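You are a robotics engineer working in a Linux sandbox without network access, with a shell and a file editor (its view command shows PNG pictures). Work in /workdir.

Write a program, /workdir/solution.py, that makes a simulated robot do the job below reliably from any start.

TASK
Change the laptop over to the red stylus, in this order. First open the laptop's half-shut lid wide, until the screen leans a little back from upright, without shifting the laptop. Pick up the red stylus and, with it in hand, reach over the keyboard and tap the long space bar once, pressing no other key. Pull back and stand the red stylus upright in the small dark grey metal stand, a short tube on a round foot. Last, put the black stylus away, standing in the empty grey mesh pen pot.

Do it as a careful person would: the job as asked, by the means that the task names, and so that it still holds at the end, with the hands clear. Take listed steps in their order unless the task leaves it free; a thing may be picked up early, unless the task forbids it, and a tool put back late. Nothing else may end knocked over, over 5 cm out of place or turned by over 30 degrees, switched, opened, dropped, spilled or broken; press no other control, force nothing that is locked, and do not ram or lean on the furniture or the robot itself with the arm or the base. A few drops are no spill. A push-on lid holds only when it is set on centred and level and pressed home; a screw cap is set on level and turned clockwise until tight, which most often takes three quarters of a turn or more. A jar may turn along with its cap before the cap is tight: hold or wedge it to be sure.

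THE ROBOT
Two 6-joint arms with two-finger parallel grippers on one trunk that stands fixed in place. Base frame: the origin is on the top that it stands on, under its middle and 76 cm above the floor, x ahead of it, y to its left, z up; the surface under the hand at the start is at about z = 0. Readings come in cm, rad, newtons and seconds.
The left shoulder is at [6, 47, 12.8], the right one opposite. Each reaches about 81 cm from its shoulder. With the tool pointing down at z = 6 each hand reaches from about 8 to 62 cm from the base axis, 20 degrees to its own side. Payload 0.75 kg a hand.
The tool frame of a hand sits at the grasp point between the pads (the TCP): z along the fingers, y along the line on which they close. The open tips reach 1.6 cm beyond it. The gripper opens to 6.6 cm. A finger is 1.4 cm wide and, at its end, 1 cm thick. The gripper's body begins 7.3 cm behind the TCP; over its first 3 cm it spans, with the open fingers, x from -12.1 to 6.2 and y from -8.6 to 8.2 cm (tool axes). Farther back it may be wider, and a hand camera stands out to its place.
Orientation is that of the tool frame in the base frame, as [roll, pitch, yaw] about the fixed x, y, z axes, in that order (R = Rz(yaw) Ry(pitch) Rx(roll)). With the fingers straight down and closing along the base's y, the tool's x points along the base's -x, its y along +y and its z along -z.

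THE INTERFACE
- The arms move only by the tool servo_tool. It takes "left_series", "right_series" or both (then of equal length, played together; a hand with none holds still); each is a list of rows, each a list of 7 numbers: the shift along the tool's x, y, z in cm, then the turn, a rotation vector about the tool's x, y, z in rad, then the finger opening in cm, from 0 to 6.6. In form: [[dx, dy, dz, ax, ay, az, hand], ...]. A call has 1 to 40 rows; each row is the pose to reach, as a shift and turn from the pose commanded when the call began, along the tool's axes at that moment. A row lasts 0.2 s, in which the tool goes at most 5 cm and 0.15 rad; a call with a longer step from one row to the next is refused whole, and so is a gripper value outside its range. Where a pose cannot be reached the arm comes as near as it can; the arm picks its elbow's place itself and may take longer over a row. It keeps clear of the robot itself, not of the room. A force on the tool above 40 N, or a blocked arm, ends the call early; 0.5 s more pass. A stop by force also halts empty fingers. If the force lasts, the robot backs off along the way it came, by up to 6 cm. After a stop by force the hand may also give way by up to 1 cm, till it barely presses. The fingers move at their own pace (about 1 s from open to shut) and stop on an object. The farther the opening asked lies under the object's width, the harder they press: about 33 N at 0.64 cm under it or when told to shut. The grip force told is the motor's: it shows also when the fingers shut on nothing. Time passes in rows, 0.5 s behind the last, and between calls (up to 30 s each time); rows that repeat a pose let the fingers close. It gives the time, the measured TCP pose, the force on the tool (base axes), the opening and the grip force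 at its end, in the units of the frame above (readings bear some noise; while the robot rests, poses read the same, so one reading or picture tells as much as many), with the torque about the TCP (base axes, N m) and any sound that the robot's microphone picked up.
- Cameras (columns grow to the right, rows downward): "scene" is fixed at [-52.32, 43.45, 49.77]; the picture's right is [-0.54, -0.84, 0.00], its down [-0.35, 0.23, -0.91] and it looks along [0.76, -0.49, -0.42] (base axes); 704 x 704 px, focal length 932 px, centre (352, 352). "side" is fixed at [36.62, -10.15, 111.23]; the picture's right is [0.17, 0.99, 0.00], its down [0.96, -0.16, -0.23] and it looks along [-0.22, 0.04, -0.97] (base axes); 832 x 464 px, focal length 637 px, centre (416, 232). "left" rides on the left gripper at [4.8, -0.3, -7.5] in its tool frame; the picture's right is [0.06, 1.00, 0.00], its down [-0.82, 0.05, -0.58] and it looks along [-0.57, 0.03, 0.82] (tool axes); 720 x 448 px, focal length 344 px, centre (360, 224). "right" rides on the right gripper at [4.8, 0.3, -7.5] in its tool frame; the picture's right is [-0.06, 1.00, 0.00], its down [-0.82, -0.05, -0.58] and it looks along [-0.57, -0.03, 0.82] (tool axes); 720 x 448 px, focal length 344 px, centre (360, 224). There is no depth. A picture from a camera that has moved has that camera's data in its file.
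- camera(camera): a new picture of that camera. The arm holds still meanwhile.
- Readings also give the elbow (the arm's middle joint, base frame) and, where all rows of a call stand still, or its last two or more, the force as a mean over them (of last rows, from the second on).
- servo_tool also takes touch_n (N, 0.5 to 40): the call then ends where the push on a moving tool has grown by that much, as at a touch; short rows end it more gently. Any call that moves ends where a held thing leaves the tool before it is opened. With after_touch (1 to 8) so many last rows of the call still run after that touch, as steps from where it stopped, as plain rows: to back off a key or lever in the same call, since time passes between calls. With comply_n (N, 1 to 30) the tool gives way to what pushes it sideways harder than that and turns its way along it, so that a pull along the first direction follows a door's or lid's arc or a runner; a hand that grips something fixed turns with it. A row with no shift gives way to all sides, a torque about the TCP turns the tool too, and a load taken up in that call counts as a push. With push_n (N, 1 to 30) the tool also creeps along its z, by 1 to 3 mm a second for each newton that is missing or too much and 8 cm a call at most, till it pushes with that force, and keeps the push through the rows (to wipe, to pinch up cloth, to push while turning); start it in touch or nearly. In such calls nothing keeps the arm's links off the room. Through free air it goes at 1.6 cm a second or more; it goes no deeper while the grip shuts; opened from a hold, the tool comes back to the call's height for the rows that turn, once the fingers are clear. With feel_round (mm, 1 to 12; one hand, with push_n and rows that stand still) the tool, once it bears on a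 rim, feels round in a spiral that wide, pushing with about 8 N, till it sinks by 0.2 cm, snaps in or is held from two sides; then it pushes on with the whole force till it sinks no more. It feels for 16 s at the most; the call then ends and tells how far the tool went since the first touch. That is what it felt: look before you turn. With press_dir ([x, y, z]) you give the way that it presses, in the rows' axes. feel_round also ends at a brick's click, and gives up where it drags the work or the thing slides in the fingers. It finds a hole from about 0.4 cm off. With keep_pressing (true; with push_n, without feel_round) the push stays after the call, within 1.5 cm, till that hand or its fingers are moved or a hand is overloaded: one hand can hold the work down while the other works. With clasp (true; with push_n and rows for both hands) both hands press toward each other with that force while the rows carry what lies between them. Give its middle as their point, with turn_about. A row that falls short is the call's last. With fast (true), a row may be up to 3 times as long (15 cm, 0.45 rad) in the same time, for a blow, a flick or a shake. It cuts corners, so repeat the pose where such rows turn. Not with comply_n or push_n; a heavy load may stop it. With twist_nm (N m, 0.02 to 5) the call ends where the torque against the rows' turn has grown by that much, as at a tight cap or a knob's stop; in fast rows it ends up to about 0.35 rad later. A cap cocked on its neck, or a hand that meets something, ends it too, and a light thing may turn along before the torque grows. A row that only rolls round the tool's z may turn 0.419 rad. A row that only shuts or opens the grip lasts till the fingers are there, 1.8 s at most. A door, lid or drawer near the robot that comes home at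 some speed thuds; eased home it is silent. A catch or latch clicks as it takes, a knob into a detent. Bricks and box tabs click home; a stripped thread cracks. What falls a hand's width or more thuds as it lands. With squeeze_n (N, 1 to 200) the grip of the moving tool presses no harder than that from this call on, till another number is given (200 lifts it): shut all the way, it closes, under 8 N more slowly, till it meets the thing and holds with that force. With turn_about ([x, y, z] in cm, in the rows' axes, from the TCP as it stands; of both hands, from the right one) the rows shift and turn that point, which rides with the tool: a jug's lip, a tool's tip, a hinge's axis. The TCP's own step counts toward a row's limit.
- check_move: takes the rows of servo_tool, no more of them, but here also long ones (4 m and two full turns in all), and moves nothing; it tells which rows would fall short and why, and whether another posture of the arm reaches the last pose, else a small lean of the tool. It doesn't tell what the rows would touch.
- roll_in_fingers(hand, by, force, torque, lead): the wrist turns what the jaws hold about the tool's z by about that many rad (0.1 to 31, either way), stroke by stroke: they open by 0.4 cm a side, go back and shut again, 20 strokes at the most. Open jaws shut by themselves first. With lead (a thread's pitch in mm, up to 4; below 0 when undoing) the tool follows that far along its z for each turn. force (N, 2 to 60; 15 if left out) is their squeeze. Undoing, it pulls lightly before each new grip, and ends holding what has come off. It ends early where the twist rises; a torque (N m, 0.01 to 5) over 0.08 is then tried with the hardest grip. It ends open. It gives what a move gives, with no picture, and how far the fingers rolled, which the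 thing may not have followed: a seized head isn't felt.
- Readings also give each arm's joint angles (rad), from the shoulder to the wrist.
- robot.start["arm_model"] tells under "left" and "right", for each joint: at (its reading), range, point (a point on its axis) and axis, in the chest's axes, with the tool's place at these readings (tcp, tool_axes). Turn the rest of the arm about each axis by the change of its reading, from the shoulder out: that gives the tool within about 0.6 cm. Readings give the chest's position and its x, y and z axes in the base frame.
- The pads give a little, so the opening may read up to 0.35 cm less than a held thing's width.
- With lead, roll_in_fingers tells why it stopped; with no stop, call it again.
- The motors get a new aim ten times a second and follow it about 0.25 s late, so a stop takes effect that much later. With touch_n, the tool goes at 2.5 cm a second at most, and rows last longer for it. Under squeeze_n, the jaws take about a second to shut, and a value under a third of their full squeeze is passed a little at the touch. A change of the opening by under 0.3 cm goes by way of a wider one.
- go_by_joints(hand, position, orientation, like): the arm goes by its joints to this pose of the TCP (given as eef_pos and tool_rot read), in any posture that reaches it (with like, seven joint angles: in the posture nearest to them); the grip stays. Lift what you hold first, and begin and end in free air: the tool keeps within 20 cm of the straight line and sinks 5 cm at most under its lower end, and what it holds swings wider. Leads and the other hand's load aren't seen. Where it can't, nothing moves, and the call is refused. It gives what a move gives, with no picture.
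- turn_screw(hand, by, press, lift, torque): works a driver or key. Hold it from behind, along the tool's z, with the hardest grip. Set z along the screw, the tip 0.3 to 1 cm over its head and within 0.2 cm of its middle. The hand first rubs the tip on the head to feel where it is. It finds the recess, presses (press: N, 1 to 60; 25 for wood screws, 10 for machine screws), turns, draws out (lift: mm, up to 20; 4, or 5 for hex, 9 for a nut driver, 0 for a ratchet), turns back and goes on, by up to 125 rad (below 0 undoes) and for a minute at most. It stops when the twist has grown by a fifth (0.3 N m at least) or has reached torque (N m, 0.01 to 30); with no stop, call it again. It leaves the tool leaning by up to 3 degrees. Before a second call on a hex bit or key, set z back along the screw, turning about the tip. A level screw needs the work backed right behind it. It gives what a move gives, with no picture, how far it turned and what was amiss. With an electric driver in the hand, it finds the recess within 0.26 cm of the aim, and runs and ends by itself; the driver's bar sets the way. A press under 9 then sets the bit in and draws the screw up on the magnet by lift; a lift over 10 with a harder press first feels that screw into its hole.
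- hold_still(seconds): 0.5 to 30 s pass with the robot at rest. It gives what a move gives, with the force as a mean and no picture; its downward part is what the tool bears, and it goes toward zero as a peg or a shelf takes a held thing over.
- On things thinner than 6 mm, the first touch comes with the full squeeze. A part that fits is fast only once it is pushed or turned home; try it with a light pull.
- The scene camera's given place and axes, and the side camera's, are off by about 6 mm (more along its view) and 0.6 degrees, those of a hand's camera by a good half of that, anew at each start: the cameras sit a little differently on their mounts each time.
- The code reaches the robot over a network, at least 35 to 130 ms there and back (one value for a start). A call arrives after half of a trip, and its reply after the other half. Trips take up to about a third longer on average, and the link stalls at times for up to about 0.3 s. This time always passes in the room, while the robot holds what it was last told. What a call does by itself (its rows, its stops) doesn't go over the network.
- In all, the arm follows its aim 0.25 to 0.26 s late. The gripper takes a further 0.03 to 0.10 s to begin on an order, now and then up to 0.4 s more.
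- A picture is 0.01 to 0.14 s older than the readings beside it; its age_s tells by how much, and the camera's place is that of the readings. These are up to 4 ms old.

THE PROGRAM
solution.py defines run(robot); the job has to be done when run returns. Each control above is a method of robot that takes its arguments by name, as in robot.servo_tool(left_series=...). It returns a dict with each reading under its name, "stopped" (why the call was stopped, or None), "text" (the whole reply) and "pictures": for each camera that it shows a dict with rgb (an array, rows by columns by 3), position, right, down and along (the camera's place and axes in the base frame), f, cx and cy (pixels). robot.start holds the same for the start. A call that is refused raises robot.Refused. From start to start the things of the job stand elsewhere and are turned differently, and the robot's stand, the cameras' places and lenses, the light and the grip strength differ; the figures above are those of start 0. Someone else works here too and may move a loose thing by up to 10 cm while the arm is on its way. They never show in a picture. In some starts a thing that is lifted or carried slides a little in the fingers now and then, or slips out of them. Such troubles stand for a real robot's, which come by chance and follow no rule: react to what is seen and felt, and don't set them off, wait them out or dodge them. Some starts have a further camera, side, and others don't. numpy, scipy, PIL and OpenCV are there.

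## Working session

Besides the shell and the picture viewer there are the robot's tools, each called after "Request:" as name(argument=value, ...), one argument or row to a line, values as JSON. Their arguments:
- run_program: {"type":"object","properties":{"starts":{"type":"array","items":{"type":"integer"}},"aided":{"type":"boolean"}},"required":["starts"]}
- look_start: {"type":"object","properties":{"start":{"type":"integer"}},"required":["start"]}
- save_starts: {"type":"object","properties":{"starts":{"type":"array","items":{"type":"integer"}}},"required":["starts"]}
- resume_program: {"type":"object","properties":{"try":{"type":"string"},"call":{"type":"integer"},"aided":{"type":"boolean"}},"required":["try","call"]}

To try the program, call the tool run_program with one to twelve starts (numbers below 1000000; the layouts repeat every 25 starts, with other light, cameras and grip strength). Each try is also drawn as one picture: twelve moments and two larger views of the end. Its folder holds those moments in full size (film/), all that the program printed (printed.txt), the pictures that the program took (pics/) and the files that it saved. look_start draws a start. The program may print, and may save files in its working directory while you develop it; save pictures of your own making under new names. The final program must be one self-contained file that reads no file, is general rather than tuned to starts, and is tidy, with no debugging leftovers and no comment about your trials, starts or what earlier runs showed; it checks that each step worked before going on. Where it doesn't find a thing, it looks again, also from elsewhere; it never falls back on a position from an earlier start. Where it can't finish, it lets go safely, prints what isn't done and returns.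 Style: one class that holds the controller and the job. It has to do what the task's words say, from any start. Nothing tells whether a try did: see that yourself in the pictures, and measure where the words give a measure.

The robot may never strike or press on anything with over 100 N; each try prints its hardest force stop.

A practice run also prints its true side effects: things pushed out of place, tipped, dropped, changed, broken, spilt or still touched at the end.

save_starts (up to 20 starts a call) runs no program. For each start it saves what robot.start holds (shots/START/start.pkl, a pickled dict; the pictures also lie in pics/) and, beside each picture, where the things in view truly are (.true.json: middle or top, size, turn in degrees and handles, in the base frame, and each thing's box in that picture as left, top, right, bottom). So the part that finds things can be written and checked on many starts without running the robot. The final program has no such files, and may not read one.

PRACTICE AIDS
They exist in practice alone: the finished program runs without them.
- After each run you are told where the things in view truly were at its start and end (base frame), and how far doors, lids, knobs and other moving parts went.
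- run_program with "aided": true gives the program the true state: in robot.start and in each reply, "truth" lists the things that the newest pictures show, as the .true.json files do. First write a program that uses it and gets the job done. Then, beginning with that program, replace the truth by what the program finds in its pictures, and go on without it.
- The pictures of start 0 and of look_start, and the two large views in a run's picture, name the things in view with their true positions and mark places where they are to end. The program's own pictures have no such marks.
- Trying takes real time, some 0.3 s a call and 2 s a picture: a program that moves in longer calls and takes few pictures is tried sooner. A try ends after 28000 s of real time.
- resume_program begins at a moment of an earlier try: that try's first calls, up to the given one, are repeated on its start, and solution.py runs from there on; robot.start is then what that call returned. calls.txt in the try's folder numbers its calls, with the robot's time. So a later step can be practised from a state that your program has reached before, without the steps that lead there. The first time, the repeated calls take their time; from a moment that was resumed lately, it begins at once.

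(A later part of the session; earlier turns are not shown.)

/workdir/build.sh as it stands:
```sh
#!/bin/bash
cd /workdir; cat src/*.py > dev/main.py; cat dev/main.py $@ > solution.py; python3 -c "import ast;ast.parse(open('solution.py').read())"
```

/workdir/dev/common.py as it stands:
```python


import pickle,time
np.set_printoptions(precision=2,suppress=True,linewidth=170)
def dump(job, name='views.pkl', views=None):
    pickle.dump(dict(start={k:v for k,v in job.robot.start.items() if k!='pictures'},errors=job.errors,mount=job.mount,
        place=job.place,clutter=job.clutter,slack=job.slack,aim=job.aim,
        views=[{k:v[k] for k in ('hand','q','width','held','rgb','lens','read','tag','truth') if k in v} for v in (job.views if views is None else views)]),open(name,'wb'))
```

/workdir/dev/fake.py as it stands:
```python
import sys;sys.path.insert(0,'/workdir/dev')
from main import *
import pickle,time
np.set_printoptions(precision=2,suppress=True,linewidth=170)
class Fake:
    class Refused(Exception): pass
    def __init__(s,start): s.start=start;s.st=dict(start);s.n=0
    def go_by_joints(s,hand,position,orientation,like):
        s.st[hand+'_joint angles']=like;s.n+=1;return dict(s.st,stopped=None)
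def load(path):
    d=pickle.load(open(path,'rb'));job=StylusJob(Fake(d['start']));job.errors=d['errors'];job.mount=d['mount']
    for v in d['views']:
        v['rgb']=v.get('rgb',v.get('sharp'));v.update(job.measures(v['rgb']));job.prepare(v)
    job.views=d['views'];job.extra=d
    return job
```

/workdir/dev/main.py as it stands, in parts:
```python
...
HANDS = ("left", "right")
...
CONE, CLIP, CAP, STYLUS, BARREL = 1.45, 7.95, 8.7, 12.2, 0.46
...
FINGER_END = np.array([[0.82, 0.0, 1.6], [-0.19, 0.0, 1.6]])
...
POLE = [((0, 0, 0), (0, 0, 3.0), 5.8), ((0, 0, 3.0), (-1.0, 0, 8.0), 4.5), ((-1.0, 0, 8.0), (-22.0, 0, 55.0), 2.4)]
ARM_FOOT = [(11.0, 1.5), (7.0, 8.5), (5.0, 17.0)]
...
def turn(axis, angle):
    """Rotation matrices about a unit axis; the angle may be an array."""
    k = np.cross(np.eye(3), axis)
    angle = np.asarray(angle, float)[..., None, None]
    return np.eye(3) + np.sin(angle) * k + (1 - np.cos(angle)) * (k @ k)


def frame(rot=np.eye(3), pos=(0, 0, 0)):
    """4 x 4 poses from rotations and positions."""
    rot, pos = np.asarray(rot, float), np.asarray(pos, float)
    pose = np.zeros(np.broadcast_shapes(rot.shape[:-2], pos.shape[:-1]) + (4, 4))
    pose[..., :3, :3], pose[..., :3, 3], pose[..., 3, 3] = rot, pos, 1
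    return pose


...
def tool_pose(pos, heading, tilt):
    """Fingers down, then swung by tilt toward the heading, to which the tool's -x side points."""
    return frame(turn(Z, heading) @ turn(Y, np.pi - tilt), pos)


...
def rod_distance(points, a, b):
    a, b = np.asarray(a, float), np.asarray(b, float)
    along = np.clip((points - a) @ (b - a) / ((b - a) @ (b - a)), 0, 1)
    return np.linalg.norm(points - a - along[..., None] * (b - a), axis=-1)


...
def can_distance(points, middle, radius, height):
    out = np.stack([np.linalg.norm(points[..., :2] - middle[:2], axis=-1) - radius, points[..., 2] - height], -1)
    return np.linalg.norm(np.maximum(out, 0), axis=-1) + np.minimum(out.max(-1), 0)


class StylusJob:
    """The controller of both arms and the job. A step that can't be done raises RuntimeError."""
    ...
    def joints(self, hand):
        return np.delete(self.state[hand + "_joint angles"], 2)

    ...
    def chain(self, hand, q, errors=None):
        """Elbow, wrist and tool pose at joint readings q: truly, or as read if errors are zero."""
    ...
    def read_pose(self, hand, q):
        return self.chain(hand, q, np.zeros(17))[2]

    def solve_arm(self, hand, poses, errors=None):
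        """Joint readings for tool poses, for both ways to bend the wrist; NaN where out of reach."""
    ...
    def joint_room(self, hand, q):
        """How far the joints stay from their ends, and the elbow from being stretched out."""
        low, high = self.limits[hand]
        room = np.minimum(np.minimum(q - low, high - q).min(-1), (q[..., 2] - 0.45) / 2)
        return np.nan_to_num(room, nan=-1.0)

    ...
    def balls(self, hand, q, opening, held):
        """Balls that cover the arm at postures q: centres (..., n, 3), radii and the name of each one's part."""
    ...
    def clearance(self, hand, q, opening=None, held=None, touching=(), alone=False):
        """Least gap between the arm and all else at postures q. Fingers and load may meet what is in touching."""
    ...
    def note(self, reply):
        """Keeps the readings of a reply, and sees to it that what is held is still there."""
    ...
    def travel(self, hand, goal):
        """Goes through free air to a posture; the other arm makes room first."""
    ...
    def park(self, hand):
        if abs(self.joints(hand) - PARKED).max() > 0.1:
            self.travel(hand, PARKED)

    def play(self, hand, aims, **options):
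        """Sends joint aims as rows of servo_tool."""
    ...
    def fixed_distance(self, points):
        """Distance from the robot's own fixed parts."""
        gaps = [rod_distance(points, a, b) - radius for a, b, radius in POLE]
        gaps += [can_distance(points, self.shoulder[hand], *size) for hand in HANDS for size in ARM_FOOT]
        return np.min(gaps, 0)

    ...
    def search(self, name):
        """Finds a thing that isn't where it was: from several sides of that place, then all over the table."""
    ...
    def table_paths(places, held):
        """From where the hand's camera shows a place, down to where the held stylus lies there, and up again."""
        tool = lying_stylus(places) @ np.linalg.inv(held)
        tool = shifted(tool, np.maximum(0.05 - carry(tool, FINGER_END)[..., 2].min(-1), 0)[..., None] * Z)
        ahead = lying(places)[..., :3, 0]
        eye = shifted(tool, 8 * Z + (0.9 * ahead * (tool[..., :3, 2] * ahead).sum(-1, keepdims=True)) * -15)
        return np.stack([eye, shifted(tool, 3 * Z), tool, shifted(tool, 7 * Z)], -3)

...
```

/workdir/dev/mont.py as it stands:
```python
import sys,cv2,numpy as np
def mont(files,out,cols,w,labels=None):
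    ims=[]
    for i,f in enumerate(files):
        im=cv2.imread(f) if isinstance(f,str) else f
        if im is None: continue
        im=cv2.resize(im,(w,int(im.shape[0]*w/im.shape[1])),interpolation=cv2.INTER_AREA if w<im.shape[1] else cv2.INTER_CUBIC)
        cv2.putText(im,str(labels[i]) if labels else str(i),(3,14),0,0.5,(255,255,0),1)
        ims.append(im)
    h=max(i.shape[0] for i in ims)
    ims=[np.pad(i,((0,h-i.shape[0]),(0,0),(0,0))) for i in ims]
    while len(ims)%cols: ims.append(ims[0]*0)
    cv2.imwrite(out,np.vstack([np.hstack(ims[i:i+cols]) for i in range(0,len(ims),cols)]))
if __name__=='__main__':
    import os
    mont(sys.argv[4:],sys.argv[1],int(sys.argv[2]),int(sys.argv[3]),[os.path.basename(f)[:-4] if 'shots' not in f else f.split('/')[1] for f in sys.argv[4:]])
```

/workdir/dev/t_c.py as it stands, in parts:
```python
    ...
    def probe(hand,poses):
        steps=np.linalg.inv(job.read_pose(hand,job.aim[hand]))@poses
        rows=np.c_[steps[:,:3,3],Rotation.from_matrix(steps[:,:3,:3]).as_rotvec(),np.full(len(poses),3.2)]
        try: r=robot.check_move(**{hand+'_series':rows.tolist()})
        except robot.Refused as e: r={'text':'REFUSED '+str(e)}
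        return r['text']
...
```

```bash
cd /workdir/dev && cat > q2.py <<'E'
from fake import *
import re
st=pickle.load(open('../shots/9/start.pkl','rb'));job=StylusJob(Fake(st));job.place={}
out=pickle.load(open('../runs/010_start9/probe.pkl','rb'))
for f,P,t in out:
    m=re.search(r'\(row (\d+): ([^;]*);',t)
    if m and 'body' not in m[2]: continue
    k=int(m[1])-1 if m else 39
    q=job.solve_arm('left',P[k])[0]
    c,r,part=job.balls('left',q,3.2,None)
    tool=P[k];loc=(c-tool[:3,3])@tool[:3,:3]
    keep=part!='upper'
    res=[]
    for name,g in [('pole%d'%i,rod_distance(c,a,b)-R) for i,(a,b,R) in enumerate(POLE)]+[('foot%d'%i,can_distance(c,job.shoulder['left'],*s)) for i,s in enumerate(ARM_FOOT)]+[('upper',rod_distance(c,job.shoulder['left'],job.chain('left',q)[0])-3.5+99*np.isin(part,['fore']))]:
        g=np.where(keep,g-r,99);i=g.argmin();res.append((round(g[i],1),name,part[i],loc[i].round(0).tolist()))
    res.sort()
    print(f,k if m else 'ok',P[k][:3,3].round(1),*res[0],'|',*res[1][:2])
E
python3 q2.py | sed 's/np.float64//g' | head -100
```

```text
base 20 [13.2 32.7  5.8] 1.1 foot2 body [1.0, 7.0, -9.0] | 2.6 upper
base 23 [17.5 38.2  7.2] 4.1 foot2 body [-10.0, -1.0, -11.0] | 4.5 foot0
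base 11 [15.8 29.   6.3] -0.7 foot2 body [-10.0, 1.0, -12.0] | 0.3 foot1
base 25 [ 7.7 33.6  4.3] 1.6 foot0 finger [0.0, 2.0, 1.0] | 4.0 foot1
base 33 [15.1 44.4 11.8] 0.2 foot2 finger [2.0, -3.0, -5.0] | 1.8 foot1
base 19 [22.4 49.1  4.4] 2.7 foot2 body [1.0, 7.0, -9.0] | 3.6 foot0
base 33 [14.3 42.3 11.1] 0.2 foot2 finger [-2.0, 3.0, -5.0] | 1.5 foot1
base 17 [ 5.1 29.5  2.2] 1.8 foot1 body [-1.0, 7.0, -9.0] | 3.2 foot2
base 24 [18.4 40.5  4.2] -1.6 foot2 body [-10.0, 1.0, -12.0] | 0.5 upper
base 29 [17.4 45.8  9.4] 1.4 foot2 body [5.0, -0.0, -8.0] | 3.3 foot1
base 0 [12.1 21.7  2.4] 0.5 foot0 body [-10.0, -1.0, -11.0] | 1.2 foot1
base 23 [20.5 45.9  6.5] 3.8 foot0 finger [0.0, 2.0, 1.0] | 5.4 foot1
base 23 [11.5 33.6  9.1] 1.4 foot2 body [-1.0, -7.0, -9.0] | 4.1 upper
base 23 [20.4 45.4  8.2] 4.2 foot2 body [1.0, -7.0, -9.0] | 4.8 foot1
base 0 [31.6 42.6  6.6] 1.0 foot1 body [-10.0, 1.0, -12.0] | 3.0 foot2
base 21 [21.5 47.   1.8] 2.5 foot0 finger [1.0, -2.0, -1.0] | 3.0 foot1
base 17 [21.8 39.5  3.7] 2.0 foot1 body [1.0, -7.0, -9.0] | 2.5 foot2
base 25 [19.4 45.4  3.2] 1.1 foot0 finger [0.0, -2.0, 1.0] | 2.2 foot2
base 25 [13.4 35.7  3.4] 0.6 foot1 body [5.0, 0.0, -8.0] | 0.6 foot2
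base 17 [16.2 32.8  5.9] 1.5 foot2 body [-2.0, -7.0, -9.0] | 2.4 foot1
base 25 [ 7.  33.5  9.1] -1.4 foot2 body [-1.0, 7.0, -9.0] | 1.4 upper
base 25 [18.1 41.   8.1] -1.4 foot2 body [5.0, -0.0, -8.0] | 0.1 upper
base 19 [22.3 44.4  3.6] 3.5 foot0 finger [0.0, -2.0, 1.0] | 4.1 foot1
base 15 [24.2 50.5  2.3] 2.3 foot1 body [-1.0, -7.0, -9.0] | 4.1 foot2
base 27 [10.4 35.3  2.9] -1.9 foot2 body [-10.0, 1.0, -12.0] | -0.0 upper
base 23 [14.  34.9  6.3] 2.9 foot2 body [1.0, 7.0, -9.0] | 3.3 foot1
base 26 [16.8 39.8  5.3] -0.0 foot2 body [-10.0, 1.0, -11.0] | 1.9 upper
base 28 [13.9 38.   3.6] 1.1 foot0 finger [0.0, 2.0, 1.0] | 3.6 foot1
base 29 [10.6 36.5  7.6] 3.3 foot1 finger [0.0, -2.0, 1.0] | 4.5 foot2
base 22 [20.8 49.2  9.5] 1.7 foot2 body [-1.0, 7.0, -9.0] | 4.2 upper
base 20 [ 6.3 31.   2.9] 2.4 foot1 body [1.0, 7.0, -9.0] | 2.5 foot0
base 26 [15.6 38.2  9.6] -2.1 foot2 body [-1.0, 7.0, -9.0] | 0.5 upper
base 18 [19.  36.   5.7] 3.5 foot1 body [1.0, -7.0, -9.0] | 3.7 foot2
base 31 [ 8.4 36.8 10.3] 1.5 foot1 finger [0.0, 2.0, 1.0] | 3.2 foot2
base 35 [12.5 41.5 11.4] 1.1 foot2 finger [2.0, -3.0, -5.0] | 1.4 foot1
base 27 [17.1 41.2  6.8] 3.8 foot0 finger [0.0, -2.0, 1.0] | 4.0 foot1
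base 19 [ 4.4 30.6  4.5] 3.6 foot0 finger [0.0, 2.0, 1.0] | 3.6 foot1
base 38 [12.7 45.1 11. ] 0.7 foot2 finger [0.0, -2.0, 1.0] | 1.3 foot1
base 10 [ 4.  26.1  4.3] 1.3 foot2 body [0.0, -0.0, -20.0] | 3.0 foot1
base 24 [19.9 45.8  8.1] -1.1 foot2 body [1.0, 7.0, -9.0] | 1.1 upper
base 3 [19.  26.2  6.2] 0.5 foot0 body [-10.0, 1.0, -12.0] | 2.8 foot1
base 22 [14.2 34.4  3.8] 2.1 foot0 finger [0.0, 2.0, 1.0] | 5.5 foot1
base 29 [15.3 40.2  7.9] -2.7 foot2 body [5.0, -0.0, -8.0] | -1.1 upper
base 20 [22.  46.   4.5] 2.2 foot2 body [1.0, 7.0, -9.0] | 3.2 foot0
base 30 [16.8 44.7 11.6] 2.6 foot2 body [1.0, -7.0, -9.0] | 2.8 foot1
base 25 [16.5 38.6  7.9] 0.9 foot2 body [-10.0, 1.0, -11.0] | 3.4 upper
base 27 [ 5.2 34.5  7.5] 0.4 foot2 body [5.0, 0.0, -8.0] | 2.1 upper
base 1 [ 9.7 21.8  2.9] 2.5 foot1 body [-10.0, 1.0, -12.0] | 3.4 foot0
base 25 [ 5.4 33.5  7.1] 4.4 foot1 finger [0.0, -2.0, 1.0] | 4.5 foot0
base 27 [17.4 41.9  1.7] -0.3 foot0 finger [0.0, 2.0, 1.0] | 3.7 foot1
base 26 [ 7.2 34.1  7.8] 3.6 foot1 finger [0.0, 2.0, 1.0] | 5.3 foot0
base 30 [ 9.9 36.7  2.5] -0.3 foot0 finger [0.0, 2.0, 1.0] | 2.3 foot1
base 17 [22.8 42.   1.9] 2.0 foot1 body [1.0, 7.0, -9.0] | 3.4 foot2
base 15 [17.7 32.7  5.5] 1.6 foot1 body [-2.0, 7.0, -9.0] | 2.6 foot2
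base 22 [ 4.6 32.1  5.9] 3.6 foot0 finger [0.0, -2.0, 1.0] | 5.4 foot1
base 0 [23.7 28.   1.7] 2.2 foot1 body [-10.0, -1.0, -12.0] | 3.2 foot0
base 16 [23.8 44.7 11.6] 0.2 foot1 body [-10.0, -1.0, -11.0] | 0.5 foot2
base 22 [20.5 43.   5.6] 3.5 foot0 finger [0.0, -2.0, 1.0] | 5.5 foot1
base 25 [19.5 47.8  2.7] 0.3 foot0 finger [0.0, 2.0, 1.0] | 4.0 foot1
pole 38 [6.7 2.  8. ] 0.3 pole2 body [-10.0, -1.0, -11.0] | 1.5 pole0
pole 39 [5.1 4.1 1.8] -1.5 pole0 finger [0.0, 2.0, 1.0] | 0.2 pole1
pole 32 [10.   0.6  3.2] 1.4 pole0 finger [-0.0, 2.0, -1.0] | 1.5 pole1
pole ok [ 6.5 -0.5  6.7] -0.0 pole0 finger [0.0, 2.0, 1.0] | 0.7 pole1
pole 27 [12.2  2.6  6.3] -0.4 pole1 body [5.0, 0.0, -8.0] | 0.4 pole0
pole 36 [4.4 6.7 7.4] -2.6 pole2 body [-8.0, 1.0, -12.0] | -0.2 pole1
pole 37 [ 6.3  4.1 11.4] 0.6 pole2 body [-2.0, -7.0, -9.0] | 2.2 pole1
pole ok [5.2 3.8 2. ] -0.8 pole0 finger [0.0, -2.0, 1.0] | 0.6 pole1
pole 35 [ 8.3 -1.7  1.5] 0.3 pole0 finger [0.0, -2.0, 0.0] | 1.7 pole1
pole 33 [9.5 0.9 2. ] -0.5 pole1 body [-10.0, -1.0, -11.0] | -0.2 pole2
pole 32 [ 6.   8.  10.2] 0.3 pole2 body [-1.0, -7.0, -9.0] | 2.4 pole1
pole ok [ 4.4  4.7 10.2] 2.2 pole1 finger [0.0, -2.0, 1.0] | 2.6 pole0
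pole 34 [ 8.7 -2.3  4.1] 0.6 pole0 finger [0.0, 2.0, 1.0] | 1.9 pole1
pole ok [6.1 2.2 7.2] 0.3 pole0 finger [0.0, -2.0, 1.0] | 1.4 pole1
pole 35 [7.9 3.1 6.6] 0.9 pole0 finger [0.0, -2.0, 0.0] | 1.7 pole1
pole 37 [7.5 0.9 1.9] -0.8 pole0 finger [1.0, 2.0, -3.0] | -0.0 pole1
pole ok [ 3.6  5.4 10. ] 1.2 pole1 finger [0.0, 2.0, 1.0] | 1.6 pole0
pole ok [2.6 5.9 6.1] -0.2 pole0 finger [0.0, -2.0, 1.0] | 0.8 pole1
pole ok [6.3 1.5 8.6] 0.5 pole0 finger [0.0, 2.0, 1.0] | 0.8 pole1
pole 39 [ 6.4 -1.4  6. ] -0.8 pole0 finger [0.0, -2.0, 1.0] | -0.3 pole1
pole 39 [ 6.4 -0.8  8.2] 0.2 pole1 finger [-1.0, -2.0, -3.0] | 0.8 pole0
pole 33 [5.6 7.7 4.5] 1.1 pole0 finger [0.0, -2.0, 0.0] | 2.4 pole1
pole 32 [7.3 6.8 7.2] -0.1 pole2 body [-2.0, -7.0, -9.0] | 0.7 pole1
pole 28 [11.8  1.9  3.3] -1.7 pole1 body [1.0, -7.0, -9.0] | -0.5 pole0
pole 12 [16.9 10.7  3.7] -1.9 pole0 body [-10.0, 1.0, -12.0] | -0.6 pole1
pole 39 [5.  4.2 8.9] 0.3 pole1 finger [0.0, -2.0, 0.0] | 0.4 pole0
pole ok [ 6.5 -0.1  5.6] -0.3 pole0 finger [0.0, 2.0, 1.0] | 0.9 pole1
pole 31 [9.6 4.2 5.9] -0.7 pole1 body [-1.0, -7.0, -9.0] | 0.1 pole2
pole 10 [10.4 18.2  5.6] -1.8 pole0 body [-10.0, -1.0, -12.0] | -0.8 pole1
pole ok [ 4.7  4.5 11.1] 1.6 pole1 finger [0.0, -2.0, 1.0] | 2.6 pole0
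pole 28 [ 6.2 10.3 11.1] -0.1 pole1 body [-10.0, -1.0, -11.0] | 0.8 pole2
pole ok [ 4.7  4.5 11.6] 1.0 pole1 finger [0.0, -2.0, 1.0] | 2.7 pole0
pole 31 [7.7 7.1 4.3] -1.2 pole1 body [1.0, 7.0, -9.0] | -0.1 pole2
pole 29 [ 5.  10.3  6.3] -2.3 pole2 body [-10.0, 1.0, -12.0] | -0.3 pole1
pole 31 [4.8 9.3 1.7] -0.3 pole1 body [1.0, -7.0, -9.0] | 0.7 pole0
pole ok [ 6.5 -0.1 10.8] 1.9 pole1 finger [0.0, 2.0, 1.0] | 2.6 pole0
pole ok [3.2 5.7 8.6] 1.3 pole0 finger [0.0, 2.0, 1.0] | 1.8 pole1
pole 15 [18.1  3.7  9.4] -1.7 pole1 body [-10.0, 1.0, -12.0] | 0.2 pole2
pole 36 [8.  0.7 4.9] -1.0 pole1 finger [-2.0, -3.0, -5.0] | -0.3 pole2
pole 35 [6.1 5.9 7.2] 0.8 pole2 body [-1.0, -7.0, -9.0] | 1.1 pole0
pole ok [3.  5.8 6.6] -0.3 pole0 finger [0.0, 2.0, 1.0] | 0.5 pole1
```

```bash
cd /workdir && cat > dev/t_c.py <<'E'


def run(robot):
    import re
    job=StylusJob(robot);rng=np.random.default_rng(1)
    def probe(hand,poses):
        steps=np.linalg.inv(job.read_pose(hand,job.aim[hand]))@poses
        rows=np.c_[steps[:,:3,3],Rotation.from_matrix(steps[:,:3,:3]).as_rotvec(),np.full(len(poses),3.2)]
        try: t=robot.check_move(**{hand+'_series':rows.tolist()})['text']
        except robot.Refused as e: return 'R'
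        return '+' if 'every row' in t else 'a' if 'another posture' in t else '-' if 'body' in t else 'j'
    job.place={}
    s=''
    for k in range(150):
        P=tool_pose(np.r_[rng.uniform(15,45),rng.uniform(-10,25),rng.uniform(2,20)],rng.uniform(-np.pi,np.pi),np.radians(rng.uniform(-60,45)))
        q=job.solve_arm('left',P)[0]
        if job.joint_room('left',q)<0.1 or job.fixed_distance(job.balls('left',q,3,None)[0][:-4]).min()<8: continue
        s+=probe('left',P[None])
    print(s)
    def g(tilt,back,along):
        rot=turn(Z,np.pi*back)@turn(Y,np.pi-tilt);c=FINGER_END@rot.T
        return np.linalg.inv(frame(rot,[-along-c[:,0].mean(),0,0.05-BARREL-c[:,2].min()]))
    for back in (0,1):
        for along in (6.8,10.8):
            line=''
            for tilt in (-40,-25,-10,5,20,35,50):
                line+=' %d:'%tilt
                for off in (2,0,-2):
                    place=np.array([16.8+off*.8,38.5-off*.6,np.radians(201)])
                    P=job.table_paths(place,g(np.radians(tilt),back,along))[2]
                    line+=probe('left',P[None])
                line+='(%.1f)'%job.joint_room('left',job.solve_arm('left',P)[0])
            print(back,along,line)
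E
./build.sh dev/common.py dev/t_c.py
```

```text
(no output)
```

Request:
run_program(
  starts=[9],
)

```text
start 9: the program ran to its end; ended at 17 s after 196 calls; force stops 0; side effects: none; picture: runs/011_start9/film.png
truly, at the start (base frame, cm): laptop lid middle [42.2, 15.2, 7.8], turned to 35.0 degrees (shut 0.0, open 105.0); stylus middle [12.0, 9.5, 0.5], turned 64.0 degrees; space bar middle [39.5, 17.3, 1.1], slid to -0.0 (shut 0.0, open 0.1); stylus stand top [9.4, -10.2, 0.8], turned -141.0 degrees; stylus middle [16.8, 38.5, 0.5], turned 21.0 degrees; pens top [34.6, -13.6, 0.4], turned -74.0 degrees; mug middle [33.0, -41.0, 5.3], turned 115.0 degrees; coaster middle [33.8, -42.6, 0.3], turned -90.0 degrees; teaspoon middle [35.0, -50.5, 0.7], turned -6.0 degrees; trackpad middle [33.5, 14.4, 0.8], slid to -0.0 (shut 0.0, open 0.1); fn key middle [38.8, 24.9, 1.1], slid to -0.0 (shut 0.0, open 0.1); left alt key middle [39.0, 23.0, 1.1], slid to -0.0 (shut 0.0, open 0.1); left ctrl key middle [38.6, 27.3, 1.1], slid to -0.0 (shut 0.0, open 0.1); letter z key middle [40.9, 23.7, 1.1], slid to -0.0 (shut 0.0, open 0.1); left shift key middle [40.6, 26.8, 1.1], slid to -0.0 (shut 0.0, open 0.1); letter x key middle [41.0, 21.8, 1.1], slid to -0.0 (shut 0.0, open 0.1)
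truly, at the end (base frame, cm): laptop lid middle [42.2, 15.2, 7.8], turned to 35.0 degrees (shut 0.0, open 105.0); stylus middle [12.0, 9.5, 0.5], turned 64.0 degrees; space bar middle [39.5, 17.3, 1.1], slid to -0.0 (shut 0.0, open 0.1); stylus stand top [9.4, -10.2, 0.8], turned -141.0 degrees; stylus middle [16.8, 38.5, 0.5], turned 21.0 degrees; pens top [34.6, -13.6, 0.4], turned -74.0 degrees; mug middle [33.0, -41.0, 5.3], turned 115.0 degrees; coaster middle [33.8, -42.6, 0.3], turned -90.0 degrees; teaspoon middle [35.0, -50.5, 0.7], turned -6.0 degrees; trackpad middle [33.5, 14.4, 0.8], slid to -0.0 (shut 0.0, open 0.1); fn key middle [38.8, 24.9, 1.1], slid to -0.0 (shut 0.0, open 0.1); left alt key middle [39.0, 23.0, 1.1], slid to -0.0 (shut 0.0, open 0.1); left ctrl key middle [38.6, 27.3, 1.1], slid to -0.0 (shut 0.0, open 0.1); letter z key middle [40.9, 23.7, 1.1], slid to -0.0 (shut 0.0, open 0.1); left shift key middle [40.6, 26.8, 1.1], slid to -0.0 (shut 0.0, open 0.1); letter x key middle [41.0, 21.8, 1.1], slid to -0.0 (shut 0.0, open 0.1)
truly, parts that move: laptop lid turns from 0 (shut) to 105 (open) degrees: 35 at the start, 35 to 35 on the way, 35 at the end; space bar slides from 0 (shut) to 1 (open) mm: -0 at the start, -0 to -0 on the way, -0 at the end; trackpad slides from 0 (shut) to 1 (open) mm: -0 at the start, -0 to -0 on the way, -0 at the end; fn key slides from 0 (shut) to 1 (open) mm: -0 at the start, -0 to -0 on the way, -0 at the end; left alt key slides from 0 (shut) to 1 (open) mm: -0 at the start, -0 to -0 on the way, -0 at the end; left ctrl key slides from 0 (shut) to 1 (open) mm: -0 at the start, -0 to -0 on the way, -0 at the end; letter z key slides from 0 (shut) to 1 (open) mm: -0 at the start, -0 to -0 on the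 way, -0 at the end; left shift key slides from 0 (shut) to 1 (open) mm: -0 at the start, -0 to -0 on the way, -0 at the end
a++++++a++++++a++++++++aa+++++++aa+++++a+++++++++++++++aa++++++a++a+++++++++++++++a+++a++a+a+++++++a++++a++++++a
0 6.8  -40:---(0.2) -25:---(0.2) -10:---(0.2) 5:---(0.3) 20:---(0.4) 35:+--(0.2) 50:+a-(0.1)
0 10.8  -40:---(0.1) -25:---(0.2) -10:+--(0.3) 5:+a-(0.4) 20:++a(0.3) 35:+++(0.2) 50:+++(0.1)
1 6.8  -40:++-(0.6) -25:+--(0.4) -10:---(0.3) 5:---(0.2) 20:---(0.2) 35:---(0.2) 50:---(0.2)
1 10.8  -40:+++(0.7) -25:+++(0.6) -10:++-(0.4) 5:+--(0.3) 20:---(0.2) 35:---(0.2) 50:---(0.2)
```

```bash
cd /workdir/dev && cat > lay.py <<'E'
import json,glob,numpy as np,pickle
L={}
for s in range(40):
    th=[]
    for f in glob.glob(f'../shots/{s}/pics/*.true.json'):
        for t in json.load(open(f))['things']:
            t.pop('box',None)
            if t not in th: th.append(t)
    d=L.setdefault(s%25,{'sty':[]})
    for t in th:
        if t['name']=='stylus':
            p=(*t['centre'][:2],t['yaw'])
            if p not in d['sty']: d['sty'].append(p)
        if t['name']=='stylus stand': d['stand']=t['top'][:2]
        if t['name']=='pens': d['pot']=t['top'][:2]
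        if t['name']=='laptop lid': d['laptop']=[round(t['pivot'][0]-11),round(t['pivot'][1]-1)]
for s,d in L.items():
    d['sty'].sort(key=lambda p:p[1]);print(s,*d.values())
pickle.dump(L,open('layouts.pkl','wb'))
E
python3 lay.py
```

```text
Traceback (most recent call last):
  File "/workdir/dev/lay.py", line 14, in <module>
    if t['name']=='stylus stand': d['stand']=t['top'][:2]
                                             ~^^^^^^^
KeyError: 'top'
```

```bash
cd /workdir/dev && sed -i "s/t\['top'\]\[:2\]/t.get('top',t.get('centre'))[:2]/g" lay.py && python3 lay.py; grep -l '"stylus stand", "centre"' ../shots/*/pics/*.true.json | head; grep -oh '"name": "\(stylus stand\|pens\)", "centre[^}]*}' ../shots/*/pics/*.true.json | head -4
```

```text
0 [(15.1, 8.8, -160.0), (9.6, 26.5, -135.0)] [40, 10] [21.6, -3.0] [38.0, -28.2]
1 [(15.9, 0.5, -138.0), (15.8, 16.8, -135.0)] [45, 10] [16.7, -14.6] [46.1, -13.1]
2 [(10.3, 3.2, -72.0), (15.8, 28.1, -69.0)] [40, 15] [28.7, -9.2] [40.1, -25.5]
3 [(18.9, -1.0, -179.0), (11.1, 16.4, -168.0)] [40, 5] [5.9, -19.4] [42.7, -28.7]
4 [(12.7, 7.7, 65.0), (23.8, 11.6, -98.0)] [40, 15] [13.1, -4.5] [41.8, -23.3]
5 [(14.4, 6.4, -79.0), (23.3, 29.5, -98.0)] [40, 5] [24.1, -26.9] [44.8, -29.2]
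6 [(24.0, 2.3, -98.0), (7.3, 18.4, 17.0)] [40, 10] [16.2, -2.1] [26.2, -28.0]
7 [(14.2, -8.7, 21.0), (13.1, 10.2, 125.0)] [40, 5] [24.6, -19.0] [35.9, -20.5]
8 [(11.8, -0.8, 140.0), (19.2, 26.4, 22.0)] [40, 10] [2.7, -11.7] [28.9, -14.2]
9 [(12.0, 9.5, 64.0), (16.8, 38.5, 21.0)] [40, 15] [9.4, -10.2] [34.6, -13.6]
10 [(20.3, 2.8, 39.0), (11.6, 24.7, 139.0)] [40, 5] [21.7, -13.4] [46.6, -25.5]
11 [(12.8, -2.0, -121.0), (12.8, 14.6, 142.0)] [45, 10] [28.9, -21.7] [46.8, -21.6]
12 [(14.4, -3.4, 30.0), (4.3, 27.6, 94.0)] [35, 10] [21.7, -11.5] [21.2, -29.0]
13 [(13.2, 11.5, -158.0), (13.1, 29.2, 28.0)] [45, 10] [9.8, -12.0] [34.0, -16.8]
14 [(20.3, -1.6, 135.0), (16.0, 25.3, -114.0)] [40, 10] [2.8, -13.5] [44.8, -27.1]
15 [(8.6, 6.5, 72.0), (8.9, 19.9, -115.0)] [40, 10] [19.7, -8.1] [44.8, -18.9]
16 [(19.0, 10.6, -159.0), (14.6, 26.1, -171.0)] [40, 15] [22.7, -13.2] [37.8, -18.4]
17 [(18.4, 1.1, 33.0), (20.0, 20.6, 72.0)] [50, 10] [29.1, -8.0] [49.3, -25.2]
18 [(14.1, 3.9, -145.0), (25.4, 12.8, -115.0)] [45, 10] [30.8, -11.1] [50.8, -16.1]
19 [(28.2, 0.2, 98.0), (24.0, 19.3, 68.0)] [45, 5] [15.8, -4.5] [32.1, -23.7]
20 [(13.8, 2.7, -107.0), (18.7, 18.1, -78.0)] [50, 10] [31.0, -11.2] [54.2, -25.7]
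21 [(15.3, 0.1, -7.0), (16.5, 26.3, 83.0)] [45, 5] [26.8, -16.0] [49.6, -33.1]
22 [(13.4, 7.8, 65.0), (12.8, 32.8, 146.0)] [40, 10] [14.7, -8.0] [28.2, -28.7]
23 [(9.5, 12.4, 178.0), (5.4, 23.0, -14.0)] [40, 15] [30.5, -8.8] [29.6, -26.9]
24 [(22.2, 6.5, 180.0), (24.7, 26.6, -42.0)] [50, 10] [18.1, -4.2] [48.4, -31.5]
../shots/1/pics/000_left.true.json
../shots/1/pics/000_right.true.json
../shots/1/pics/000_scene.true.json
../shots/1/pics/000_side.true.json
../shots/10/pics/000_left.true.json
../shots/10/pics/000_right.true.json
../shots/10/pics/000_scene.true.json
../shots/10/pics/000_side.true.json
../shots/11/pics/000_left.true.json
../shots/11/pics/000_right.true.json
"name": "stylus stand", "centre": [16.7, -14.6, 2.5], "size": [4.8, 4.8, 5.0], "yaw": -138.0, "tilt": 0, "foot_top_z": [0.0, 5.0]}
"name": "stylus stand", "centre": [16.7, -14.6, 2.5], "size": [4.8, 4.8, 5.0], "yaw": -138.0, "tilt": 0, "foot_top_z": [0.0, 5.0]}
"name": "stylus stand", "centre": [16.7, -14.6, 2.5], "size": [4.8, 4.8, 5.0], "yaw": -138.0, "tilt": 0, "foot_top_z": [0.0, 5.0], "box": [394, 373, 432, 421]}
"name": "stylus stand", "centre": [16.7, -14.6, 2.5], "size": [4.8, 4.8, 5.0], "yaw": -138.0, "tilt": 0, "foot_top_z": [0.0, 5.0], "box": [431, 287, 453, 310]}
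```

```bash
cd /workdir/dev
cat > q3.py <<'E'
from fake import *
from mont import mont
ims=[];lab=[]
for s,ii in ((5,(18,27,28,36,37)),(17,(18,31,32)),(9,(28,))):
    d=pickle.load(open(f'../runs/008_start{s}/steps.pkl','rb'))
    for i in ii: ims.append(np.ascontiguousarray(d['views'][i]['rgb'][...,::-1]));lab.append(f"{s}:"+d['views'][i]['tag'])
mont(ims,'/tmp/a.png',3,520,lab)
E
python3 q3.py
```

```text
(no output)
```

View /tmp/a.png

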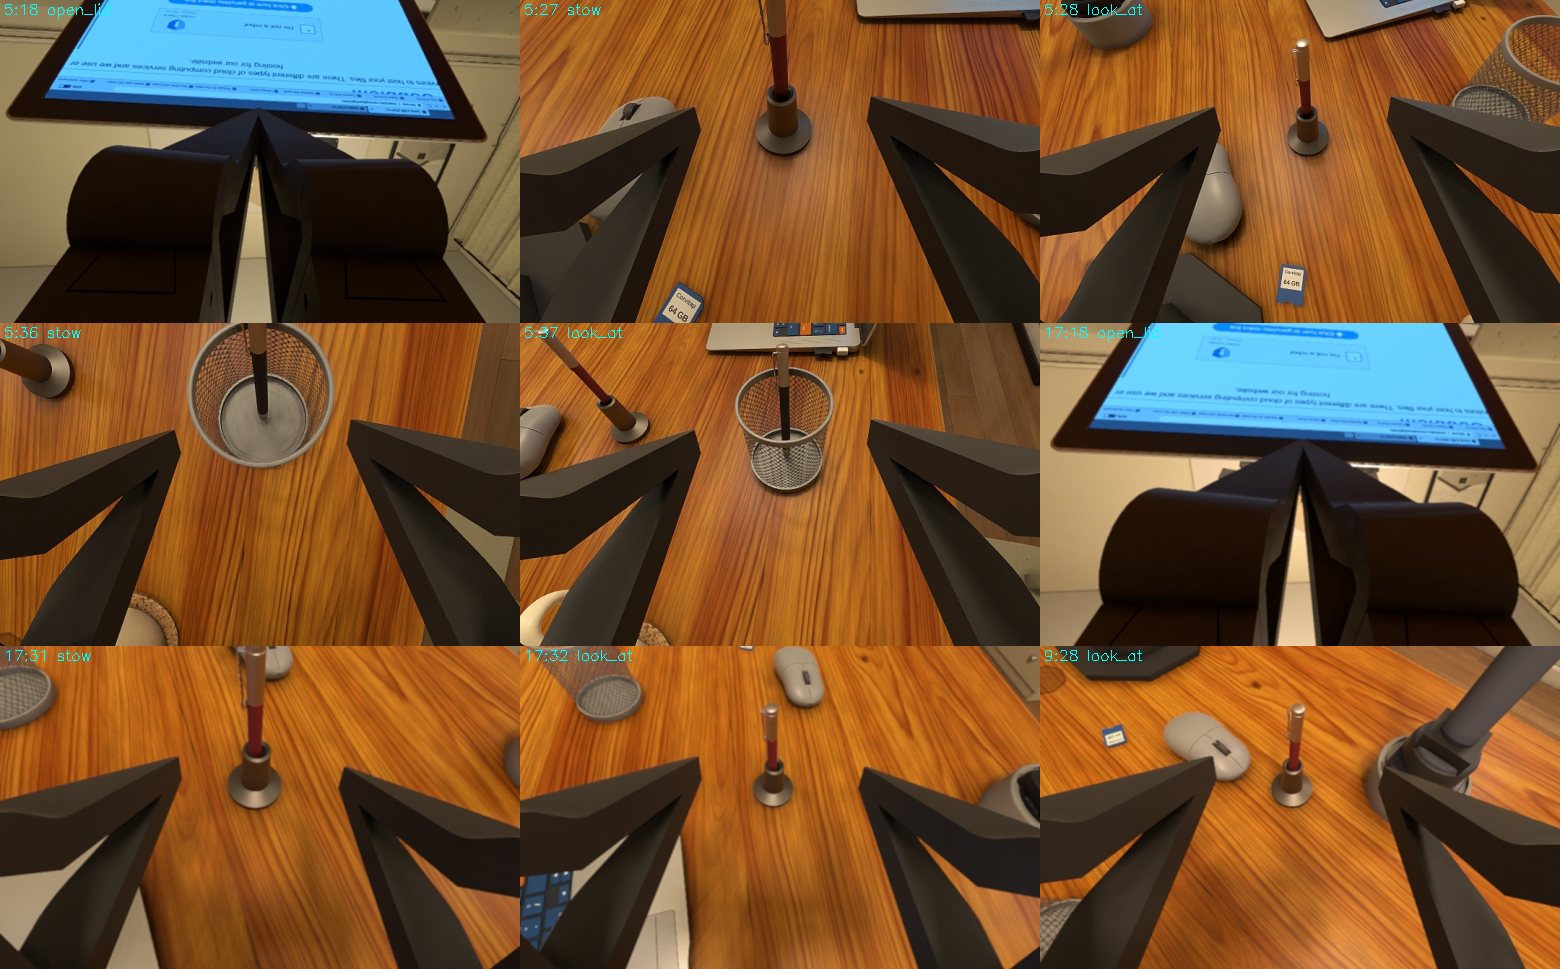

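```bash
cd /workdir && cat > dev/t_c.py <<'E'


def run(robot):
    job=StylusJob(robot);rng=np.random.default_rng(1);out=[]
    for hand in HANDS:
        job.park(HANDS[1-HANDS.index(hand)])
        n=0
        while n<12:
            m=np.sign(job.shoulder[hand][1])
            P=tool_pose([rng.uniform(14,50),m*rng.uniform(-12,32),rng.uniform(24,30)],rng.uniform(-2,2),np.radians(rng.uniform(-60,40)))
            q=job.solve_arm(hand,P)[0]
            if job.joint_room(hand,q)<0.15 or q[4]<0.4 or job.clearance(hand,q)<6: continue
            n+=1
            job.travel(hand,q);out.append((hand,'go',job.aim[hand],job.joints(hand)))
            d=rng.choice([-1,1],6)
            for kind,delta,k in (('a',0.07,5),('b',0.01,1),('c',-0.09,5),('d',-0.01,1),('e',0.1,2)):
                job.play(hand,np.linspace(job.aim[hand],job.aim[hand]+d*delta,k+1)[1:])
                out.append((hand,kind,job.aim[hand],job.joints(hand),d*np.sign(delta)))
            job.note(robot.hold_still(seconds=1));out.append((hand,'h',job.aim[hand],job.joints(hand),d))
    pickle.dump(out,open('slack.pkl','wb'))
E
./build.sh dev/common.py dev/t_c.py
```

```text
(no output)
```

Request:
run_program(
  starts=[0,5],
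)

```text
start 0: the program crashed; ended at 47 s after 36 calls; force stops 0; side effects: none; picture: runs/012_start0/film.png
truly, at the start (base frame, cm): laptop lid middle [42.2, 10.2, 7.8], turned to 35.0 degrees (shut 0.0, open 105.0); stylus middle [15.1, 8.8, 0.5], turned -160.0 degrees; space bar middle [39.5, 12.3, 1.1], slid to -0.0 (shut 0.0, open 0.1); stylus stand top [21.6, -3.0, 0.8], turned 25.0 degrees; stylus middle [9.6, 26.5, 0.5], turned -135.0 degrees; pens top [38.0, -28.2, 0.4], turned 24.0 degrees; mug middle [33.0, -46.0, 5.3], turned 115.0 degrees; coaster middle [33.8, -47.6, 0.3], turned -90.0 degrees; left alt key middle [39.0, 18.0, 1.1], slid to -0.0 (shut 0.0, open 0.1); fn key middle [38.8, 19.9, 1.1], slid to -0.0 (shut 0.0, open 0.1); trackpad middle [33.5, 9.4, 0.8], slid to -0.0 (shut 0.0, open 0.1); left ctrl key middle [38.6, 22.3, 1.1], slid to -0.0 (shut 0.0, open 0.1); letter x key middle [41.0, 16.8, 1.1], slid to -0.0 (shut 0.0, open 0.1); letter z key middle [40.9, 18.7, 1.1], slid to -0.0 (shut 0.0, open 0.1); letter c key middle [41.2, 14.9, 1.1], slid to -0.0 (shut 0.0, open 0.1); left shift key middle [40.6, 21.8, 1.1], slid to -0.0 (shut 0.0, open 0.1)
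truly, at the end (base frame, cm): laptop lid middle [42.2, 10.2, 7.8], turned to 35.0 degrees (shut 0.0, open 105.0); stylus middle [15.1, 8.8, 0.5], turned -160.0 degrees; space bar middle [39.5, 12.3, 1.1], slid to -0.0 (shut 0.0, open 0.1); stylus stand top [21.6, -3.0, 0.8], turned 25.0 degrees; stylus middle [9.6, 26.5, 0.5], turned -135.0 degrees; pens top [38.0, -28.2, 0.4], turned 24.0 degrees; mug middle [33.0, -46.0, 5.3], turned 115.0 degrees; left ctrl key middle [38.6, 22.3, 1.1], slid to -0.0 (shut 0.0, open 0.1); fn key middle [38.8, 19.9, 1.1], slid to -0.0 (shut 0.0, open 0.1); left alt key middle [39.0, 18.0, 1.1], slid to -0.0 (shut 0.0, open 0.1); left shift key middle [40.6, 21.8, 1.1], slid to -0.0 (shut 0.0, open 0.1); letter z key middle [40.9, 18.7, 1.1], slid to -0.0 (shut 0.0, open 0.1); caps lock key middle [42.5, 22.4, 1.2], slid to -0.0 (shut 0.0, open 0.1); trackpad middle [33.5, 9.4, 0.8], slid to -0.0 (shut 0.0, open 0.1); letter x key middle [41.0, 16.8, 1.1], slid to -0.0 (shut 0.0, open 0.1); coaster middle [33.8, -47.6, 0.3], turned -90.0 degrees
truly, parts that move: laptop lid turns from 0 (shut) to 105 (open) degrees: 35 at the start, 35 to 35 on the way, 35 at the end; space bar slides from 0 (shut) to 1 (open) mm: -0 at the start, -0 to -0 on the way, -0 at the end; left alt key slides from 0 (shut) to 1 (open) mm: -0 at the start, -0 to -0 on the way, -0 at the end; fn key slides from 0 (shut) to 1 (open) mm: -0 at the start, -0 to -0 on the way, -0 at the end; trackpad slides from 0 (shut) to 1 (open) mm: -0 at the start, -0 to -0 on the way, -0 at the end; left ctrl key slides from 0 (shut) to 1 (open) mm: -0 at the start, -0 to -0 on the way, -0 at the end; letter x key slides from 0 (shut) to 1 (open) mm: -0 at the start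, -0 to -0 on the way, -0 at the end; letter z key slides from 0 (shut) to 1 (open) mm: -0 at the start, -0 to -0 on the way, -0 at the end
Traceback (most recent call last):
  File "solution.py", line 1206, in run
    job.play(hand,np.linspace(job.aim[hand],job.aim[hand]+d*delta,k+1)[1:])
    ~~~~~~~~^^^^^^^^^^^^^^^^^^^^^^^^^^^^^^^^^^^^^^^^^^^^^^^^^^^^^^^^^^^^^^^
  File "solution.py", line 368, in play
    reply = self.note(self.robot.servo_tool(**{hand + "_series": rows.tolist()}, **options))
                      ~~~~~~~~~~~~~~~~~~~~~^^^^^^^^^^^^^^^^^^^^^^^^^^^^^^^^^^^^^^^^^^^^^^^^
Refused: row 1 steps farther than a row can; nothing moved

start 5: the program crashed; ended at 50 s after 37 calls; force stops 0; side effects: none; picture: runs/012_start5/film.png
truly, at the start (base frame, cm): laptop lid middle [42.2, 5.2, 7.8], turned to 35.0 degrees (shut 0.0, open 105.0); stylus middle [14.4, 6.4, 0.5], turned -79.0 degrees; space bar middle [39.5, 7.3, 1.1], slid to -0.0 (shut 0.0, open 0.1); stylus stand top [24.1, -26.9, 0.8], turned 174.0 degrees; stylus middle [23.3, 29.5, 0.5], turned -98.0 degrees; pens top [44.8, -29.2, 0.4], turned 100.0 degrees; trackpad middle [33.5, 4.4, 0.8], slid to -0.0 (shut 0.0, open 0.1); left alt key middle [39.0, 13.0, 1.1], slid to -0.0 (shut 0.0, open 0.1); fn key middle [38.8, 14.9, 1.1], slid to -0.0 (shut 0.0, open 0.1); left ctrl key middle [38.6, 17.3, 1.1], slid to -0.0 (shut 0.0, open 0.1); stylus stand middle [24.1, -26.9, 2.5], turned 174.0 degrees; right arrow key middle [40.3, -7.9, 1.1], slid to -0.0 (shut 0.0, open 0.1); down arrow key middle [40.2, -6.0, 1.1], slid to -0.0 (shut 0.0, open 0.1); right alt key middle [40.0, 1.6, 1.1], slid to -0.0 (shut 0.0, open 0.1); letter n key middle [41.7, 4.2, 1.1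], slid to -0.0 (shut 0.0, open 0.1); left arrow key middle [40.0, -4.1, 1.1], slid to -0.0 (shut 0.0, open 0.1)
truly, at the end (base frame, cm): laptop lid middle [42.2, 5.2, 7.8], turned to 35.0 degrees (shut 0.0, open 105.0); stylus middle [14.4, 6.4, 0.5], turned -79.0 degrees; space bar middle [39.5, 7.3, 1.1], slid to -0.0 (shut 0.0, open 0.1); stylus stand top [24.1, -26.9, 0.8], turned 174.0 degrees; stylus middle [23.3, 29.5, 0.5], turned -98.0 degrees; pens top [44.8, -29.2, 0.4], turned 100.0 degrees; mug middle [33.0, -51.0, 5.3], turned 115.0 degrees; charging plug middle [30.0, 47.6, 0.4], turned 180.0 degrees; coaster middle [33.7, -52.6, 0.3], turned -90.0 degrees; memory card middle [19.2, -41.5, 0.1], turned -20.0 degrees; trackpad middle [33.5, 4.4, 0.8], slid to -0.0 (shut 0.0, open 0.1); charging cord middle [22.3, 53.4, 0.2]; teaspoon middle [35.0, -60.5, 0.7], turned -6.0 degrees; pen pot middle [44.8, -29.2, 4.9], turned 100.0 degrees; sticky notes middle [46.0, -57.0, 0.5], turned -76.0 degrees; stylus stand middle [24.1, -26.9, 2.5], turned 174.0 degrees
truly, parts that move: laptop lid turns from 0 (shut) to 105 (open) degrees: 35 at the start, 35 to 35 on the way, 35 at the end; space bar slides from 0 (shut) to 1 (open) mm: -0 at the start, -0 to -0 on the way, -0 at the end; trackpad slides from 0 (shut) to 1 (open) mm: -0 at the start, -0 to -0 on the way, -0 at the end; left alt key slides from 0 (shut) to 1 (open) mm: -0 at the start, -0 to -0 on the way, -0 at the end; fn key slides from 0 (shut) to 1 (open) mm: -0 at the start, -0 to -0 on the way, -0 at the end; left ctrl key slides from 0 (shut) to 1 (open) mm: -0 at the start, -0 to -0 on the way, -0 at the end; right arrow key slides from 0 (shut) to 1 (open) mm: -0 at the start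, -0 to -0 on the way, -0 at the end; down arrow key slides from 0 (shut) to 1 (open) mm: -0 at the start, -0 to -0 on the way, -0 at the end
Traceback (most recent call last):
  File "solution.py", line 1206, in run
    job.play(hand,np.linspace(job.aim[hand],job.aim[hand]+d*delta,k+1)[1:])
    ~~~~~~~~^^^^^^^^^^^^^^^^^^^^^^^^^^^^^^^^^^^^^^^^^^^^^^^^^^^^^^^^^^^^^^^
  File "solution.py", line 368, in play
    reply = self.note(self.robot.servo_tool(**{hand + "_series": rows.tolist()}, **options))
                      ~~~~~~~~~~~~~~~~~~~~~^^^^^^^^^^^^^^^^^^^^^^^^^^^^^^^^^^^^^^^^^^^^^^^^
Refused: row 1 steps farther than a row can; nothing moved
```

```bash
cd /workdir && sed -i "s/('e',0.1,2)/('e',0.1,4)/" dev/t_c.py && ./build.sh dev/common.py dev/t_c.py
```

```text
(no output)
```

Request:
run_program(
  starts=[0],
)

```text
start 0: the program ran to its end; ended at 251 s after 179 calls; force stops 0; side effects: none; picture: runs/013_start0/film.png
truly, at the start (base frame, cm): laptop lid middle [42.2, 10.2, 7.8], turned to 35.0 degrees (shut 0.0, open 105.0); stylus middle [15.1, 8.8, 0.5], turned -160.0 degrees; space bar middle [39.5, 12.3, 1.1], slid to -0.0 (shut 0.0, open 0.1); stylus stand top [21.6, -3.0, 0.8], turned 25.0 degrees; stylus middle [9.6, 26.5, 0.5], turned -135.0 degrees; pens top [38.0, -28.2, 0.4], turned 24.0 degrees; mug middle [33.0, -46.0, 5.3], turned 115.0 degrees; coaster middle [33.8, -47.6, 0.3], turned -90.0 degrees; left alt key middle [39.0, 18.0, 1.1], slid to -0.0 (shut 0.0, open 0.1); fn key middle [38.8, 19.9, 1.1], slid to -0.0 (shut 0.0, open 0.1); trackpad middle [33.5, 9.4, 0.8], slid to -0.0 (shut 0.0, open 0.1); left ctrl key middle [38.6, 22.3, 1.1], slid to -0.0 (shut 0.0, open 0.1); letter x key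 middle [41.0, 16.8, 1.1], slid to -0.0 (shut 0.0, open 0.1); letter z key middle [40.9, 18.7, 1.1], slid to -0.0 (shut 0.0, open 0.1); letter c key middle [41.2, 14.9, 1.1], slid to -0.0 (shut 0.0, open 0.1); left shift key middle [40.6, 21.8, 1.1], slid to -0.0 (shut 0.0, open 0.1)
truly, at the end (base frame, cm): laptop lid middle [42.2, 10.2, 7.8], turned to 35.0 degrees (shut 0.0, open 105.0); stylus middle [15.1, 8.8, 0.5], turned -160.0 degrees; space bar middle [39.5, 12.3, 1.1], slid to -0.0 (shut 0.0, open 0.1); stylus stand top [21.6, -3.0, 0.8], turned 25.0 degrees; stylus middle [9.6, 26.5, 0.5], turned -135.0 degrees; pens top [38.0, -28.2, 0.4], turned 24.0 degrees; pen pot middle [38.0, -28.2, 4.9], turned 24.0 degrees; computer mouse middle [12.5, -26.0, 1.9], turned 6.0 degrees; stylus stand middle [21.6, -3.0, 2.5], turned 25.0 degrees; memory card middle [19.2, -36.5, 0.1], turned -20.0 degrees; right arrow key middle [40.3, -2.9, 1.1], slid to -0.0 (shut 0.0, open 0.1); down arrow key middle [40.2, -1.0, 1.1], slid to -0.0 (shut 0.0, open 0.1); charging plug middle [30.0, 52.6, 0.4], turned -180.0 degrees; up arrow key middle [41.1, -0.9, 1.1], slid to -0.0 (shut 0.0, open 0.1); right shift key middle [42.6, -1.5, 1.1], slid to -0.0 (shut 0.0, open 0.1); mug middle [33.0, -46.0, 5.3], turned 115.0 degrees
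truly, parts that move: laptop lid turns from 0 (shut) to 105 (open) degrees: 35 at the start, 35 to 35 on the way, 35 at the end; space bar slides from 0 (shut) to 1 (open) mm: -0 at the start, -0 to -0 on the way, -0 at the end; left alt key slides from 0 (shut) to 1 (open) mm: -0 at the start, -0 to -0 on the way, -0 at the end; fn key slides from 0 (shut) to 1 (open) mm: -0 at the start, -0 to -0 on the way, -0 at the end; trackpad slides from 0 (shut) to 1 (open) mm: -0 at the start, -0 to -0 on the way, -0 at the end; left ctrl key slides from 0 (shut) to 1 (open) mm: -0 at the start, -0 to -0 on the way, -0 at the end; letter x key slides from 0 (shut) to 1 (open) mm: -0 at the start, -0 to -0 on the way, -0 at the end; letter z key slides from 0 (shut) to 1 (open) mm: -0 at the start, -0 to -0 on the way, -0 at the end
```

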